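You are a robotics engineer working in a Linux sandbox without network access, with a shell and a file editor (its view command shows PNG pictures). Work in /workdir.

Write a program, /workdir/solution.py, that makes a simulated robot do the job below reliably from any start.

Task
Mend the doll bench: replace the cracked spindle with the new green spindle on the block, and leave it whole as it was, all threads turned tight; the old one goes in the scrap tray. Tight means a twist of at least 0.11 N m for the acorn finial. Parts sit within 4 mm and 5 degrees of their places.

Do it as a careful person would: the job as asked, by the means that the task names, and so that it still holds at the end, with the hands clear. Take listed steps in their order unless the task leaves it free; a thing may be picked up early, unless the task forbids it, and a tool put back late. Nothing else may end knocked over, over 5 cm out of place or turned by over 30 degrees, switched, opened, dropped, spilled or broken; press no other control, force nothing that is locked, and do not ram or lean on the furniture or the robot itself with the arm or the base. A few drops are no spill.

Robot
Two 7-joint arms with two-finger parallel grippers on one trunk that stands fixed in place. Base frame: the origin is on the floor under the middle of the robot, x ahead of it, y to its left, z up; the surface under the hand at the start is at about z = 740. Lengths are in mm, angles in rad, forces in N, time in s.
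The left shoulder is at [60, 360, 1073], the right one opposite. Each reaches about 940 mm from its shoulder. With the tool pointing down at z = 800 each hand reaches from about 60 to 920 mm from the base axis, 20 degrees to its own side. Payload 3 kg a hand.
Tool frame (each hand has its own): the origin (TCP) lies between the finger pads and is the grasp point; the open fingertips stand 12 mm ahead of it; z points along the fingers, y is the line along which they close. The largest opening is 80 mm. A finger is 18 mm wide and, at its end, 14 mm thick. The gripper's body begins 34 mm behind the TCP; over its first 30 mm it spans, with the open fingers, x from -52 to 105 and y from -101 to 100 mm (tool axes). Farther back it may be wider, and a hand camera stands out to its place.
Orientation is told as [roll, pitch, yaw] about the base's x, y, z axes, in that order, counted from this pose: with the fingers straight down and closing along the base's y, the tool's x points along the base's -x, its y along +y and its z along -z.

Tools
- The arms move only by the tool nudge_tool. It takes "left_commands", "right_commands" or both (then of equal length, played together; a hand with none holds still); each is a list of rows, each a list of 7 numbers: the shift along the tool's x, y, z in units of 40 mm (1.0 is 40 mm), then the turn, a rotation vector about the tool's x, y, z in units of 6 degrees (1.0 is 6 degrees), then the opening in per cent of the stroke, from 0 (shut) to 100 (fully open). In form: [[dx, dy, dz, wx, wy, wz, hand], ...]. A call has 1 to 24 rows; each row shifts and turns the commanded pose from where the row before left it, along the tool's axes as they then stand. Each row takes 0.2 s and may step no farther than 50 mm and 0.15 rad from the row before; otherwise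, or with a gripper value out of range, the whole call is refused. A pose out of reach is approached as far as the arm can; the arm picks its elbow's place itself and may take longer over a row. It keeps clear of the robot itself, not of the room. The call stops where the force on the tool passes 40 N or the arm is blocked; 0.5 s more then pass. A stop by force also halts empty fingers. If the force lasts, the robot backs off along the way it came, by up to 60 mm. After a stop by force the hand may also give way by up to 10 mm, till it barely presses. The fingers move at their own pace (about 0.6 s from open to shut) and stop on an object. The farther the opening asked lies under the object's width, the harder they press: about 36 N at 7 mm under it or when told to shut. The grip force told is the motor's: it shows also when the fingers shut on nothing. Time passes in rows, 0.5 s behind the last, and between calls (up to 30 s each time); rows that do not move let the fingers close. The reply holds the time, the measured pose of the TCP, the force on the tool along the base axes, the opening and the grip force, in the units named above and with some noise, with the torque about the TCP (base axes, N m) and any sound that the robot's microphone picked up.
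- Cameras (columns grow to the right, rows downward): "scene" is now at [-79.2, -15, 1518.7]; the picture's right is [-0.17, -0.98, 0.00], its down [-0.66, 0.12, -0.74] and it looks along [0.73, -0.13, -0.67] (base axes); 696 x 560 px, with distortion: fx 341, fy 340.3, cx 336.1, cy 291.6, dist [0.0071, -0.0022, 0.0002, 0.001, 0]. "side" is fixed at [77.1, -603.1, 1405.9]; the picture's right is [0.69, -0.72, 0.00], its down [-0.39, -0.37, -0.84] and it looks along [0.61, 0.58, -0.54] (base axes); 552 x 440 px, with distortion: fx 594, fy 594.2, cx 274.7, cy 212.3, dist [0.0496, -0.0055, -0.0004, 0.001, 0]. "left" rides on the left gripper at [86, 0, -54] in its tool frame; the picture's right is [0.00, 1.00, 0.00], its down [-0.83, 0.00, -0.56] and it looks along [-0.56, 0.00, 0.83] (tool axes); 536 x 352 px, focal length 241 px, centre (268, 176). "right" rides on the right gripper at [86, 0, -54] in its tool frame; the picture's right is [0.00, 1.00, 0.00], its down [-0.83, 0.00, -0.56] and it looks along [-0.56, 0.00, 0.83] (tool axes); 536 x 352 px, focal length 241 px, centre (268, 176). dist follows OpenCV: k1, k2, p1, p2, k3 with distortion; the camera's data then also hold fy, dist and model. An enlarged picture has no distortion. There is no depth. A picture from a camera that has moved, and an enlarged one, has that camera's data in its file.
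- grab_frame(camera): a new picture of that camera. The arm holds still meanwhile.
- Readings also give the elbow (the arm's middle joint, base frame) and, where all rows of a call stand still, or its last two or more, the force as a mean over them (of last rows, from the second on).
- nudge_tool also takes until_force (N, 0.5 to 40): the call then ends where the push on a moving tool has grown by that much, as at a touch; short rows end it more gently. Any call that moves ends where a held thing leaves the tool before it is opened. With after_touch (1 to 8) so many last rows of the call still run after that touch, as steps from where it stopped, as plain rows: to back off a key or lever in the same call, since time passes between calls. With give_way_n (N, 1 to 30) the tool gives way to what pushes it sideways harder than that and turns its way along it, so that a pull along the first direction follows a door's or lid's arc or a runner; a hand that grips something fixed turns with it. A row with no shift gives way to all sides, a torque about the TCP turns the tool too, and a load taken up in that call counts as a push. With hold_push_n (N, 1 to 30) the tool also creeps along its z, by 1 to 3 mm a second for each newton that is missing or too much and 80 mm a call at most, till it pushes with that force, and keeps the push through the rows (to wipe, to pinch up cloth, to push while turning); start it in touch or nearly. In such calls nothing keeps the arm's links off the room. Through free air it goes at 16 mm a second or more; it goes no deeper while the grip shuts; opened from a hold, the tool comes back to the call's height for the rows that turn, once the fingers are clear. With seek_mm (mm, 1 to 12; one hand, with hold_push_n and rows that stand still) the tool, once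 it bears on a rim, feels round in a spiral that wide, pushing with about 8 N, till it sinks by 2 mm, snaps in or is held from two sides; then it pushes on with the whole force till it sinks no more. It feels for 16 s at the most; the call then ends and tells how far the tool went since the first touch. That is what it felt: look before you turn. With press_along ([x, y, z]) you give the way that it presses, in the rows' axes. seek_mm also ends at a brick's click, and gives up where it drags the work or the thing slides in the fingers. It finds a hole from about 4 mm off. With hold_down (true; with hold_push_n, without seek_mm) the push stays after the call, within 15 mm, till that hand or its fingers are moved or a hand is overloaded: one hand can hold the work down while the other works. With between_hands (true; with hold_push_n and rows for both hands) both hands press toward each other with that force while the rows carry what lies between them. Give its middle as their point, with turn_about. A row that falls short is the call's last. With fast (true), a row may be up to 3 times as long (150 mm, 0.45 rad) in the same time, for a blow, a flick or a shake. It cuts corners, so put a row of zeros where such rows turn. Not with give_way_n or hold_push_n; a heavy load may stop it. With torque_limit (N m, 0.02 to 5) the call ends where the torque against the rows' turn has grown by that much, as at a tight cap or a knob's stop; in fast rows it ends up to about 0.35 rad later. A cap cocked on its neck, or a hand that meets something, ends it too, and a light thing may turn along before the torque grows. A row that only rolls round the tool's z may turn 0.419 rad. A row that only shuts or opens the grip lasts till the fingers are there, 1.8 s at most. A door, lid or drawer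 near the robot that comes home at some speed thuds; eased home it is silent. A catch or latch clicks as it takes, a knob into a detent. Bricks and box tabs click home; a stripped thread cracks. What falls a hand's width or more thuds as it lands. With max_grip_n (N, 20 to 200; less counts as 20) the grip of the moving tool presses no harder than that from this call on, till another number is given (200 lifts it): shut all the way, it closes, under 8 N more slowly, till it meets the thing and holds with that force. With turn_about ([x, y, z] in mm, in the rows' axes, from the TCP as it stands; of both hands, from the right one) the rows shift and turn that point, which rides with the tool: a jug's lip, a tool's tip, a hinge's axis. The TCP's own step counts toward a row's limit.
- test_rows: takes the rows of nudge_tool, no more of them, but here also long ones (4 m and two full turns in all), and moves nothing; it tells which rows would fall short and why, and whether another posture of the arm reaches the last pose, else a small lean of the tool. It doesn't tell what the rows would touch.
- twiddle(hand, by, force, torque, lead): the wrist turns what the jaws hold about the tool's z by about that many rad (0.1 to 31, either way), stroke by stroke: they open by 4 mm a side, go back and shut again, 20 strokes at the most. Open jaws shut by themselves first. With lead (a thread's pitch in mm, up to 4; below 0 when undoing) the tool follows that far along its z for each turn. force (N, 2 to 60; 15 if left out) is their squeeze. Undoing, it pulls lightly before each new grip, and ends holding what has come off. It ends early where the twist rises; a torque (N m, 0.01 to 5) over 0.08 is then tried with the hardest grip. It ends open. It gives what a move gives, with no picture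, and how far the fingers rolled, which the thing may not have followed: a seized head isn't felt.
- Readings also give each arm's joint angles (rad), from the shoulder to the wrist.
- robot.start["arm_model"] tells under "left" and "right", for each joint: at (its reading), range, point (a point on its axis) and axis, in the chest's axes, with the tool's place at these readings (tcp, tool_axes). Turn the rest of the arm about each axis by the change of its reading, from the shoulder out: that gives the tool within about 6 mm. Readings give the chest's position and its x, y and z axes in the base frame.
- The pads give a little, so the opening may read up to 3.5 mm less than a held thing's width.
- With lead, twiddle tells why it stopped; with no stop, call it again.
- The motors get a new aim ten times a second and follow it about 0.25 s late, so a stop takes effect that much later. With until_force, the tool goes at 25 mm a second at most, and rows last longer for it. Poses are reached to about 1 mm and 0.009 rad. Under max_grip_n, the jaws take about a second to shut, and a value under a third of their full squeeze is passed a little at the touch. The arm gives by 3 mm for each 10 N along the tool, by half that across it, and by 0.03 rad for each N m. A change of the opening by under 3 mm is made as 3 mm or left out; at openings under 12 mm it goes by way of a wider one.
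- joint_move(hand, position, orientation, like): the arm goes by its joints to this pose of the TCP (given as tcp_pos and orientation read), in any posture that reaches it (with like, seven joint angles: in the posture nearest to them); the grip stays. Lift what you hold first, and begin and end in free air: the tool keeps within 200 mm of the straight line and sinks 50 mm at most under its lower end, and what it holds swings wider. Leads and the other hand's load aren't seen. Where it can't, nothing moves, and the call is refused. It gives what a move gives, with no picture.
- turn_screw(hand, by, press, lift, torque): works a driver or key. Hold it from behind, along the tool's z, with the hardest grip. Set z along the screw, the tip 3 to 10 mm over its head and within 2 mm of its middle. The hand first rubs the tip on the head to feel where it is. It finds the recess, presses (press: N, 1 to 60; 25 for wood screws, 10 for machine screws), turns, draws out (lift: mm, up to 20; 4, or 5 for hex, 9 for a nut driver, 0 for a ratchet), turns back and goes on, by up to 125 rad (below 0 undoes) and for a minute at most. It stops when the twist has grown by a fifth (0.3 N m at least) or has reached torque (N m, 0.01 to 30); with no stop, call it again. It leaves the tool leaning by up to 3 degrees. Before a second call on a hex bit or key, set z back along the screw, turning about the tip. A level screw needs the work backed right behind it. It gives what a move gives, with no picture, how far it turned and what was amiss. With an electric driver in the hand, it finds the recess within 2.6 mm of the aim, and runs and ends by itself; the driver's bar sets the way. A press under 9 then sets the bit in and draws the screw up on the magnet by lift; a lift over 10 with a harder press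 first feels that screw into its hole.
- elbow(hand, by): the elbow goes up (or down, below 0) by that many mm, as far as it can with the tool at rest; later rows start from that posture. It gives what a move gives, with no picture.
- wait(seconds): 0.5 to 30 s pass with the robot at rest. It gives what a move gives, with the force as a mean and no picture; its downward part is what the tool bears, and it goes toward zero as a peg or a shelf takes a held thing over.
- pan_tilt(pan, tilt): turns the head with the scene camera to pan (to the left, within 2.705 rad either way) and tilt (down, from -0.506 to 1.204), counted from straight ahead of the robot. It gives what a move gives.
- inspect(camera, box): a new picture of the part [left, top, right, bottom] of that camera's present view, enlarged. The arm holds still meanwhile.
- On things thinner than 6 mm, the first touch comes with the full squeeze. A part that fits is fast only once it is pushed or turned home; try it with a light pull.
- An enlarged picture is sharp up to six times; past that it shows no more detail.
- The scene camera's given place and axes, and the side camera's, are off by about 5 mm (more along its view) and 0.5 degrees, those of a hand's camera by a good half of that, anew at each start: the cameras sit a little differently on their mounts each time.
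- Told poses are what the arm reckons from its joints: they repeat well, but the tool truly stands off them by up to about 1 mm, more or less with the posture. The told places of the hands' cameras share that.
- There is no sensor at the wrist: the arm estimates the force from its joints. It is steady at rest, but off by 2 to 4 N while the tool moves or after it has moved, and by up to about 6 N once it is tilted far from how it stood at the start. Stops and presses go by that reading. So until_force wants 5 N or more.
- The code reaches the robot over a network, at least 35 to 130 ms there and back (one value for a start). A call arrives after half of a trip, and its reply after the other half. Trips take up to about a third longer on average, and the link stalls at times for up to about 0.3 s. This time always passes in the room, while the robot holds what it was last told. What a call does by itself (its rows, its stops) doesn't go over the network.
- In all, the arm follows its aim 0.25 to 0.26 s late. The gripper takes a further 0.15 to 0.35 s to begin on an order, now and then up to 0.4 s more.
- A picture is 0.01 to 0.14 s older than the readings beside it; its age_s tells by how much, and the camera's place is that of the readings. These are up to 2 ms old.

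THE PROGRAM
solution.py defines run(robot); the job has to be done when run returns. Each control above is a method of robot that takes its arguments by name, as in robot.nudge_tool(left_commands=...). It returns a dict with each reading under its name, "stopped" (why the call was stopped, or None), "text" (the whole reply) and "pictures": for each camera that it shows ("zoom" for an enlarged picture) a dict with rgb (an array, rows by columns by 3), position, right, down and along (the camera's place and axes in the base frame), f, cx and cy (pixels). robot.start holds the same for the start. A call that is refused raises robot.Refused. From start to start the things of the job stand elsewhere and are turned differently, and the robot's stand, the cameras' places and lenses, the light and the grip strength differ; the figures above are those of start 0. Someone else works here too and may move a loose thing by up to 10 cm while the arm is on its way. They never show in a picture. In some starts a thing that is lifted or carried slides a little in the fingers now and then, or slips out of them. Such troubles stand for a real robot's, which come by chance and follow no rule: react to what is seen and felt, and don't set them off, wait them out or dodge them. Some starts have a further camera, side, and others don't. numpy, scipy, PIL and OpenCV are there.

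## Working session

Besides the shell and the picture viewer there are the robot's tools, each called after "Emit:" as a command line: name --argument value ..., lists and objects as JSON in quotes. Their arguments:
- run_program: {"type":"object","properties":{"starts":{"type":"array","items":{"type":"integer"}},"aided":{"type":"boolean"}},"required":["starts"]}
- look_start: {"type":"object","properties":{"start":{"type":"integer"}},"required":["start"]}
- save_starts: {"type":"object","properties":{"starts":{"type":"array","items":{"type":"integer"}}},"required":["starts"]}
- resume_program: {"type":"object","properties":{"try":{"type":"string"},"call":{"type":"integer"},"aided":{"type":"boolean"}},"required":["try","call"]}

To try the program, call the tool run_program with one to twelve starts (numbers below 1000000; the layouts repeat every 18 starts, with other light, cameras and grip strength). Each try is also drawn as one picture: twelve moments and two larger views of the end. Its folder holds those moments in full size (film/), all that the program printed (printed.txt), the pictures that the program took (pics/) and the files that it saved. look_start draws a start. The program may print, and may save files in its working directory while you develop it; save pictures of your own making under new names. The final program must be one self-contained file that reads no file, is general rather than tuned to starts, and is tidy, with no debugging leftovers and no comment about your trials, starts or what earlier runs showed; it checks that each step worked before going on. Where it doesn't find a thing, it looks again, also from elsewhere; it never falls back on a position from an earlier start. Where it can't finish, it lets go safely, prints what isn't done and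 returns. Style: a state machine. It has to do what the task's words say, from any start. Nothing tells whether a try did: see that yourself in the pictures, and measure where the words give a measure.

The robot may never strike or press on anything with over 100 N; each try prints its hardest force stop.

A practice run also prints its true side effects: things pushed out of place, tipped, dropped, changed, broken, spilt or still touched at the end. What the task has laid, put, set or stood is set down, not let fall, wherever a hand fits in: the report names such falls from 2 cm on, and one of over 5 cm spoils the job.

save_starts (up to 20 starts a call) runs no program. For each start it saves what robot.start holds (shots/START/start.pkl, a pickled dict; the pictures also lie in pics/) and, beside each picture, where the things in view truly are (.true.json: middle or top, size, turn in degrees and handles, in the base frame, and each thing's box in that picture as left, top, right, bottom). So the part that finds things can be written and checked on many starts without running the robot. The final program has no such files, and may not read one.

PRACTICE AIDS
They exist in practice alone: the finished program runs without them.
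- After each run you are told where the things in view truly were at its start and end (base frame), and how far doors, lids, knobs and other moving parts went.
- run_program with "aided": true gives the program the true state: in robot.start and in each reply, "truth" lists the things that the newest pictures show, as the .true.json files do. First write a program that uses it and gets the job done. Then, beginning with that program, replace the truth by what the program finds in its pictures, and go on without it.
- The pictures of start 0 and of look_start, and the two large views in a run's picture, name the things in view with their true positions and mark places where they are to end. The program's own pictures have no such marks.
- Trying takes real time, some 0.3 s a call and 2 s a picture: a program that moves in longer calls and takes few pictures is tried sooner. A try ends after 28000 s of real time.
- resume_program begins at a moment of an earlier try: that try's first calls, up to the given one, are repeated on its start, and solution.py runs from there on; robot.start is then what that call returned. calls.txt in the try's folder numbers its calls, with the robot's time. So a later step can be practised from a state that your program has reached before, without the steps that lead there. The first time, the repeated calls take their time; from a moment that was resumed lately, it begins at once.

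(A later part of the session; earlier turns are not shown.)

Emit:
run_program --starts '[1040,1041,1042,1043,1044,1045]'

```text
start 1040: the program ran to its end; ended at 821 s after 430 calls; force stops 0; side effects: none; picture: runs/066_start1040/film.png
truly, at the start (base frame, mm): doll bench seat middle [693.0, -179.0, 841.0], turned -103.0 degrees; green spindle middle [736.0, -136.0, 857.0], turned -103.0 degrees; green spindle middle [728.0, -170.0, 857.0], turned -103.0 degrees; green spindle middle [635.0, -367.0, 806.0], turned -121.0 degrees; green spindle middle [713.0, -236.0, 857.0], turned -103.0 degrees; spindle rail middle [725.0, -186.0, 907.0], turned -103.0 degrees; yellow crest board middle [725.0, -186.0, 933.0], turned -103.0 degrees; acorn finial middle [745.0, -100.0, 946.0], turned -103.0 degrees; acorn finial middle [704.0, -272.0, 946.0], turned -103.0 degrees; cracked spindle middle [721.0, -203.0, 857.0], turned -103.0 degrees; doll scrap top [644.0, 194.0, 744.0], turned -114.0 degrees; block middle [621.0, -391.0, 752.0], turned -121.0 degrees
truly, at the end (base frame, mm): doll bench seat middle [692.0, -179.0, 841.0], turned -103.0 degrees; green spindle middle [735.0, -137.0, 857.0], turned -103.0 degrees; green spindle middle [728.0, -170.0, 857.0], turned -103.0 degrees; green spindle middle [720.0, -203.0, 857.0], turned -33.0 degrees; green spindle middle [712.0, -236.0, 857.0], turned -103.0 degrees; spindle rail middle [723.0, -187.0, 907.0], turned -103.0 degrees; yellow crest board middle [723.0, -187.0, 933.0], turned -103.0 degrees; acorn finial middle [744.0, -101.0, 946.0], turned -37.0 degrees; acorn finial middle [704.0, -272.0, 946.0], turned -131.0 degrees; cracked spindle middle [660.0, 192.0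, 750.0], turned -47.0 degrees; doll scrap top [648.0, 197.0, 744.0], turned -114.0 degrees
truly, parts that move: kit box inner wall turns from 90 (shut) to 0 (open) degrees: -0 at the start, -0 to -0 on the way, -0 at the end
The bench is mended.

start 1041: the program ran to its end; ended at 832 s after 430 calls; force stops 0; side effects: none; picture: runs/066_start1041/film.png
truly, at the start (base frame, mm): doll bench seat middle [725.0, -58.0, 841.0], turned -131.0 degrees; green spindle middle [783.0, -41.0, 857.0], turned -131.0 degrees; green spindle middle [760.0, -66.0, 857.0], turned -131.0 degrees; green spindle middle [626.0, -368.0, 806.0], turned -107.0 degrees; green spindle middle [716.0, -118.0, 857.0], turned -131.0 degrees; spindle rail middle [749.0, -79.0, 907.0], turned -131.0 degrees; yellow crest board middle [749.0, -79.0, 933.0], turned -131.0 degrees; acorn finial middle [807.0, -13.0, 946.0], turned -131.0 degrees; acorn finial middle [691.0, -145.0, 946.0], turned -131.0 degrees; cracked spindle middle [738.0, -92.0, 857.0], turned -131.0 degrees; doll scrap top [688.0, 216.0, 744.0], turned -105.0 degrees; block middle [618.0, -395.0, 752.0], turned -107.0 degrees
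truly, at the end (base frame, mm): doll bench seat middle [725.0, -59.0, 841.0], turned -131.0 degrees; green spindle middle [784.0, -42.0, 857.0], turned -131.0 degrees; green spindle middle [761.0, -68.0, 857.0], turned -131.0 degrees; green spindle middle [739.0, -93.0, 857.0], turned -31.0 degrees; green spindle middle [716.0, -119.0, 857.0], turned -131.0 degrees; spindle rail middle [750.0, -80.0, 907.0], turned -131.0 degrees; yellow crest board middle [750.0, -80.0, 933.0], turned -131.0 degrees; acorn finial middle [808.0, -14.0, 946.0], turned -58.0 degrees; acorn finial middle [692.0, -146.0, 946.0], turned 148.0 degrees; cracked spindle middle [691.0, 217.0, 750.0], turned 161.0 degrees; doll scrap top [688.0, 216.0, 744.0], turned -105.0 degrees
truly, parts that move: kit box inner wall turns from 90 (shut) to 0 (open) degrees: -0 at the start, -0 to -0 on the way, -0 at the end
The bench is mended.

start 1042: the program ran to its end; ended at 818 s after 435 calls; force stops 1, the hardest at 40 N; side effects: none; picture: runs/066_start1042/film.png
truly, at the start (base frame, mm): doll bench seat middle [799.0, -245.0, 841.0], turned -106.0 degrees; green spindle middle [844.0, -205.0, 857.0], turned -106.0 degrees; green spindle middle [835.0, -238.0, 857.0], turned -106.0 degrees; green spindle middle [524.0, -326.0, 806.0], turned -94.0 degrees; green spindle middle [817.0, -303.0, 857.0], turned -106.0 degrees; spindle rail middle [831.0, -254.0, 907.0], turned -106.0 degrees; yellow crest board middle [831.0, -254.0, 933.0], turned -106.0 degrees; acorn finial middle [854.0, -169.0, 946.0], turned -106.0 degrees; acorn finial middle [807.0, -339.0, 946.0], turned -106.0 degrees; cracked spindle middle [826.0, -270.0, 857.0], turned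 -106.0 degrees; doll scrap top [591.0, 26.0, 744.0], turned 151.0 degrees; scrap tray middle [591.0, 26.0, 756.0], turned 151.0 degrees; block middle [522.0, -354.0, 752.0], turned -94.0 degrees
truly, at the end (base frame, mm): doll bench seat middle [800.0, -245.0, 841.0], turned -106.0 degrees; green spindle middle [846.0, -204.0, 857.0], turned -106.0 degrees; green spindle middle [836.0, -237.0, 857.0], turned -106.0 degrees; green spindle middle [827.0, -270.0, 857.0], turned -25.0 degrees; green spindle middle [818.0, -303.0, 857.0], turned -106.0 degrees; spindle rail middle [832.0, -253.0, 907.0], turned -106.0 degrees; yellow crest board middle [832.0, -254.0, 933.0], turned -106.0 degrees; acorn finial middle [856.0, -169.0, 946.0], turned -16.0 degrees; acorn finial middle [807.0, -338.0, 946.0], turned -177.0 degrees; cracked spindle middle [592.0, 25.0, 750.0], turned -122.0 degrees; doll scrap top [597.0, 23.0, 744.0], turned 152.0 degrees
The bench is mended.

start 1043: the program ran to its end; ended at 976 s after 522 calls; force stops 0; side effects: none; picture: runs/066_start1043/film.png
truly, at the start (base frame, mm): doll bench seat middle [551.0, -179.0, 841.0], turned -61.0 degrees; green spindle middle [555.0, -118.0, 857.0], turned -61.0 degrees; green spindle middle [572.0, -148.0, 857.0], turned -61.0 degrees; green spindle middle [465.0, -377.0, 806.0], turned -117.0 degrees; green spindle middle [605.0, -208.0, 857.0], turned -61.0 degrees; spindle rail middle [580.0, -163.0, 907.0], turned -61.0 degrees; yellow crest board middle [580.0, -163.0, 933.0], turned -61.0 degrees; acorn finial middle [537.0, -86.0, 946.0], turned -61.0 degrees; acorn finial middle [622.0, -240.0, 946.0], turned -61.0 degrees; cracked spindle middle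 [588.0, -178.0, 857.0], turned -61.0 degrees; doll scrap top [572.0, 52.0, 744.0], turned 128.0 degrees; scrap tray middle [572.0, 52.0, 756.0], turned 128.0 degrees; block middle [453.0, -402.0, 752.0], turned -117.0 degrees; leaflet middle [892.0, -98.0, 873.0], turned -98.0 degrees
truly, at the end (base frame, mm): doll bench seat middle [550.0, -178.0, 841.0], turned -61.0 degrees; green spindle middle [554.0, -117.0, 857.0], turned -61.0 degrees; green spindle middle [570.0, -147.0, 857.0], turned -61.0 degrees; green spindle middle [587.0, -177.0, 857.0], turned 20.0 degrees; green spindle middle [603.0, -207.0, 857.0], turned -61.0 degrees; spindle rail middle [579.0, -162.0, 907.0], turned -61.0 degrees; yellow crest board middle [579.0, -162.0, 933.0], turned -61.0 degrees; acorn finial middle [536.0, -85.0, 946.0], turned 40.0 degrees; acorn finial middle [621.0, -239.0, 946.0], turned -152.0 degrees; cracked spindle middle [573.0, 49.0, 750.0], turned 34.0 degrees; doll scrap top [571.0, 54.0, 744.0], turned 128.0 degrees; block middle [453.0, -401.0, 752.0], turned -118.0 degrees; red jar middle [475.0, 470.0, 755.0], turned -90.0 degrees
Trying to take off the finials, the crest board and the rail: the right hand was stopped: stopped in row 7 (right hand): the held thing left the tool; the commanded pose is now the measured one.
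Trying to take off the finials, the crest board and the rail: the bench isn't where it was.
Trying to fit the new spindle, the rail, the crest board and the finials: the finial doesn't stand as it was left.
Trying to fetch a part that has gone astray: the finial stands after all.
The bench is mended.

start 1044: the program ran to its end; ended at 906 s after 500 calls; force stops 0; side effects: none; picture: runs/066_start1044/film.png
truly, at the start (base frame, mm): doll bench seat middle [657.0, -184.0, 841.0], turned -39.0 degrees; green spindle middle [638.0, -126.0, 857.0], turned -39.0 degrees; green spindle middle [665.0, -148.0, 857.0], turned -39.0 degrees; green spindle middle [636.0, -427.0, 806.0], turned -113.0 degrees; green spindle middle [717.0, -191.0, 857.0], turned -39.0 degrees; spindle rail middle [678.0, -158.0, 907.0], turned -39.0 degrees; yellow crest board middle [678.0, -158.0, 933.0], turned -39.0 degrees; acorn finial middle [610.0, -103.0, 946.0], turned -39.0 degrees; acorn finial middle [746.0, -214.0, 946.0], turned -39.0 degrees; cracked spindle middle [691.0, -169.0, 857.0], turned -39.0 degrees; doll scrap top [668.0, 129.0, 744.0], turned -57.0 degrees; block middle [625.0, -452.0, 752.0], turned -113.0 degrees
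truly, at the end (base frame, mm): doll bench seat middle [654.0, -182.0, 841.0], turned -39.0 degrees; green spindle middle [636.0, -125.0, 857.0], turned -39.0 degrees; green spindle middle [662.0, -146.0, 857.0], turned -39.0 degrees; green spindle middle [688.0, -168.0, 857.0], turned 51.0 degrees; green spindle middle [714.0, -190.0, 857.0], turned -39.0 degrees; spindle rail middle [675.0, -157.0, 907.0], turned -40.0 degrees; yellow crest board middle [675.0, -157.0, 933.0], turned -39.0 degrees; acorn finial middle [607.0, -101.0, 946.0], turned 13.0 degrees; acorn finial middle [743.0, -213.0, 946.0], turned -50.0 degrees; cracked spindle middle [667.0, 132.0, 750.0], turned 29.0 degrees; doll scrap top [667.0, 132.0, 744.0], turned -57.0 degrees
Trying to fit the new spindle, the rail, the crest board and the finials: the finial doesn't stand as it was left.
The bench is mended.

start 1045: the program ran to its end; ended at 841 s after 432 calls; force stops 0; side effects: none; picture: runs/066_start1045/film.png
truly, at the start (base frame, mm): doll bench seat middle [570.0, -192.0, 841.0], turned -81.0 degrees; green spindle middle [593.0, -137.0, 857.0], turned -81.0 degrees; green spindle middle [599.0, -170.0, 857.0], turned -81.0 degrees; green spindle middle [658.0, -365.0, 806.0], turned -80.0 degrees; green spindle middle [610.0, -237.0, 857.0], turned -81.0 degrees; spindle rail middle [602.0, -187.0, 907.0], turned -81.0 degrees; yellow crest board middle [602.0, -187.0, 933.0], turned -81.0 degrees; acorn finial middle [588.0, -100.0, 946.0], turned -81.0 degrees; acorn finial middle [616.0, -274.0, 946.0], turned -81.0 degrees; cracked spindle middle [604.0, -204.0, 857.0], turned -81.0 degrees; doll scrap top [738.0, -115.0, 744.0],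 turned -91.0 degrees
truly, at the end (base frame, mm): doll bench seat middle [571.0, -192.0, 841.0], turned -81.0 degrees; green spindle middle [595.0, -137.0, 857.0], turned -81.0 degrees; green spindle middle [601.0, -171.0, 857.0], turned -81.0 degrees; green spindle middle [606.0, -204.0, 857.0], turned -41.0 degrees; green spindle middle [611.0, -238.0, 857.0], turned -81.0 degrees; spindle rail middle [603.0, -188.0, 907.0], turned -81.0 degrees; yellow crest board middle [603.0, -188.0, 933.0], turned -81.0 degrees; acorn finial middle [589.0, -100.0, 946.0], turned 37.0 degrees; acorn finial middle [617.0, -274.0, 946.0], turned -180.0 degrees; cracked spindle middle [738.0, -116.0, 750.0], turned 177.0 degrees; doll scrap top [738.0, -120.0, 744.0], turned -91.0 degrees; red jar middle [525.0, 470.0, 755.0], turned -90.0 degrees
The bench is mended.
```

```bash
cd /workdir; cat dev/mont.py; ls runs/066_start1043 runs/066_start1043/film | head -40; head -c 1500 runs/066_start1043/calls.txt; grep -n -i 'stop' runs/066_start104[234]/calls.txt | cut -c1-260 | head -20
```

```text
import sys,glob,cv2,numpy as np
run=glob.glob(f'/workdir/runs/{sys.argv[1]}*')[0]
ims=[]
for n in sys.argv[2:]:
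    for f in sorted(glob.glob(f'{run}/pics/{int(n):03d}_*.png')):
        im=cv2.imread(f); s=min(640/im.shape[1],420/im.shape[0]); im=cv2.resize(im,None,fx=s,fy=s,interpolation=cv2.INTER_AREA)
        c=np.zeros((420,640,3),np.uint8); c[:im.shape[0],:im.shape[1]]=im[:420,:640]; cv2.putText(c,f.split('/')[-1],(5,18),0,0.6,(0,0,255),2); ims.append(c)
while len(ims)%2: ims.append(ims[0]*0)
cv2.imwrite('/workdir/pics/show.png',np.vstack([np.hstack(ims[i:i+2]) for i in range(0,len(ims),2)]))
runs/066_start1043:
calls.txt
film
film.png
pics
printed.txt
solution.py

runs/066_start1043/film:
00_0s.png
01_38s.png
02_83s.png
03_127s.png
04_179s.png
05_245s.png
06_366s.png
07_503s.png
08_624s.png
09_722s.png
10_848s.png
11_976s.png
1 1.8 s nudge_tool
2 3.8 s nudge_tool
3 3.9 s grab_frame
4 4.0 s grab_frame
5 4.1 s grab_frame
6 10.4 s nudge_tool
7 11.4 s elbow
8 16.8 s nudge_tool
9 18.2 s nudge_tool
10 18.3 s grab_frame
11 21.5 s nudge_tool
12 21.6 s grab_frame
13 24.9 s nudge_tool
14 25.0 s grab_frame
15 28.2 s nudge_tool
16 28.3 s grab_frame
17 32.1 s nudge_tool
18 33.1 s nudge_tool
19 33.2 s inspect
20 37.5 s nudge_tool
21 37.6 s grab_frame
22 39.7 s nudge_tool
23 41.1 s nudge_tool
24 42.5 s nudge_tool
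25 48.0 s nudge_tool
26 50.4 s nudge_tool
27 51.8 s nudge_tool
28 53.0 s nudge_tool
29 54.6 s nudge_tool
30 54.6 s grab_frame
31 55.6 s elbow
32 57.4 s nudge_tool
33 59.1 s nudge_tool
34 60.7 s nudge_tool
35 62.3 s nudge_tool
36 63.9 s nudge_tool
37 64.9 s nudge_tool
38 65.0 s grab_frame
39 66.7 s nudge_tool
40 68.2 s nudge_tool
41 69.8 s nudge_tool
42 71.0 s nudge_tool
43 76.5 s nudge_tool
44 76.6 s grab_frame
45 82.8 s nudge_tool
46 85.8 s nudge_tool
47 86.8 s nudge_tool
48 88.4 s nudge_tool
49 90.4 s nudge_tool
50 91.6 s nudge_tool
51 92.6 s nudge_tool
52 94.6 s nudge_tool
53 98.8 s nudge_tool
54 102.6 s nudge_tool
55 106.8 s nudge_tool
56 110.5 s nudge_tool
57 114.9 s nudge_tool
58 118.8 s nudge_tool
59 123.2 s nudge_tool
60 126.8 s nudge_tool
61 131.0 s nudge_tool
62 134.8 s nudge_tool
63 139.2 s nudge_tool
64 142.8 s nudge_tool
65 147.1 s nudge_tool
66 150.7 s nudge_tool
67 154.9 s nudge_tool
68 158.7 s nudge_tool
69 160.1 s nudge_tool
70 161.3 s elbow
71 166.7 s nudge_tool
72 169.7 s nudge_tool
7
```

View /workdir/runs/066_start1043/film.png

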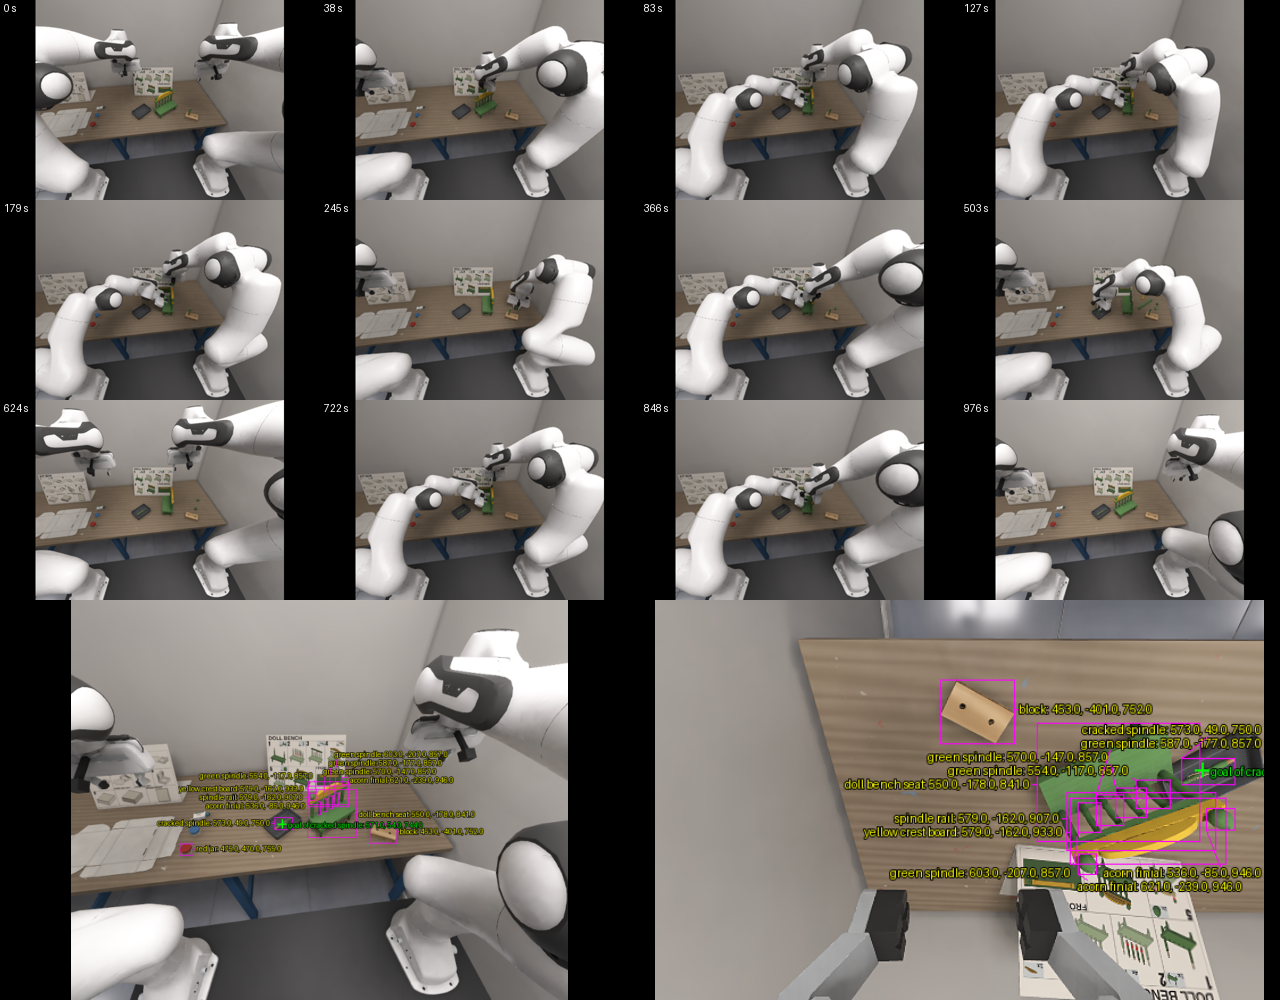

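```bash
cd /workdir && for r in runs/066_*; do echo $r elbow $(grep -c elbow $r/calls.txt) $(grep elbow $r/calls.txt | awk '{printf "%d ", $2}'); done; ls runs/066_start1043/pics/*.png | sed 's/.*\///; s/.png//' | tr '\n' ' '; echo; ls runs/066_start1044/pics/*.png | sed 's/.*\///; s/.png//' | tr '\n' ' '
```

```text
runs/066_start1040 elbow 13 12 151 160 332 370 379 389 446 543 648 788 799 801
runs/066_start1041 elbow 4 12 47 572 582
runs/066_start1042 elbow 13 13 47 153 163 371 381 399 410 505 646 783 796 798
runs/066_start1043 elbow 11 11 55 161 224 226 249 483 706 802 950 975
runs/066_start1044 elbow 17 11 48 154 163 409 425 488 557 559 571 574 596 617 640 733 878 900
runs/066_start1045 elbow 5 12 55 197 281 658
000_left 000_right 000_scene 000_side 003_left 004_right 005_scene 012_right 014_right 017_right 019_right 023_zoom 026_right 037_right 046_right 054_right 096_right 123_left 124_right 125_scene 126_zoom 127_zoom 130_zoom 142_right 147_right 153_right 165_right 174_left 175_right 176_scene 184_right 192_right 224_right 234_right 239_right 242_right 249_right 254_right 257_right 263_right 268_right 276_right 287_right 304_right 312_right 313_right 316_right 322_right 326_right 327_zoom 339_right 340_zoom 342_right 347_right 351_right 352_zoom 355_zoom 365_right 366_zoom 368_right 375_right 378_right 379_zoom 382_zoom 389_right 390_zoom 392_right 400_left 401_right 402_scene 403_zoom 404_zoom 406_zoom 410_right 416_left 417_right 418_scene 420_right 427_right 430_right 431_zoom 438_right 439_zoom 441_right 447_right 450_right 451_zoom 458_right 459_zoom 462_right 469_right 497_right 510_right 537_right 549_right 557_zoom 562_right 571_right 
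000_left 000_right 000_scene 000_side 003_left 004_right 005_scene 011_right 013_right 016_right 018_zoom 021_right 032_right 041_right 051_right 093_right 103_right 108_right 112_right 146_right 155_right 160_right 163_right 169_right 176_right 179_right 187_right 192_right 199_right 211_right 226_right 233_right 234_right 237_right 252_right 255_right 256_zoom 269_right 270_zoom 273_right 279_right 282_right 283_zoom 287_zoom 297_right 298_zoom 301_right 310_right 313_right 314_zoom 317_zoom 324_right 325_zoom 327_right 340_left 341_right 342_scene 343_zoom 344_zoom 351_zoom 365_right 374_right 379_right 382_right 395_right 398_right 399_zoom 407_right 408_zoom 412_right 419_right 422_right 423_zoom 431_right 432_zoom 435_right 441_right 468_right 483_right 510_right 523_right 530_zoom 539_right 549_right 
```

```bash
cd /workdir && python3 dev/mont.py 066_start1043 142 147 153 165 392 410 && cp pics/show.png pics/show_a.png && python3 dev/mont.py 066_start1044 112 163 327 344 365 382
```

```text
(no output)
```

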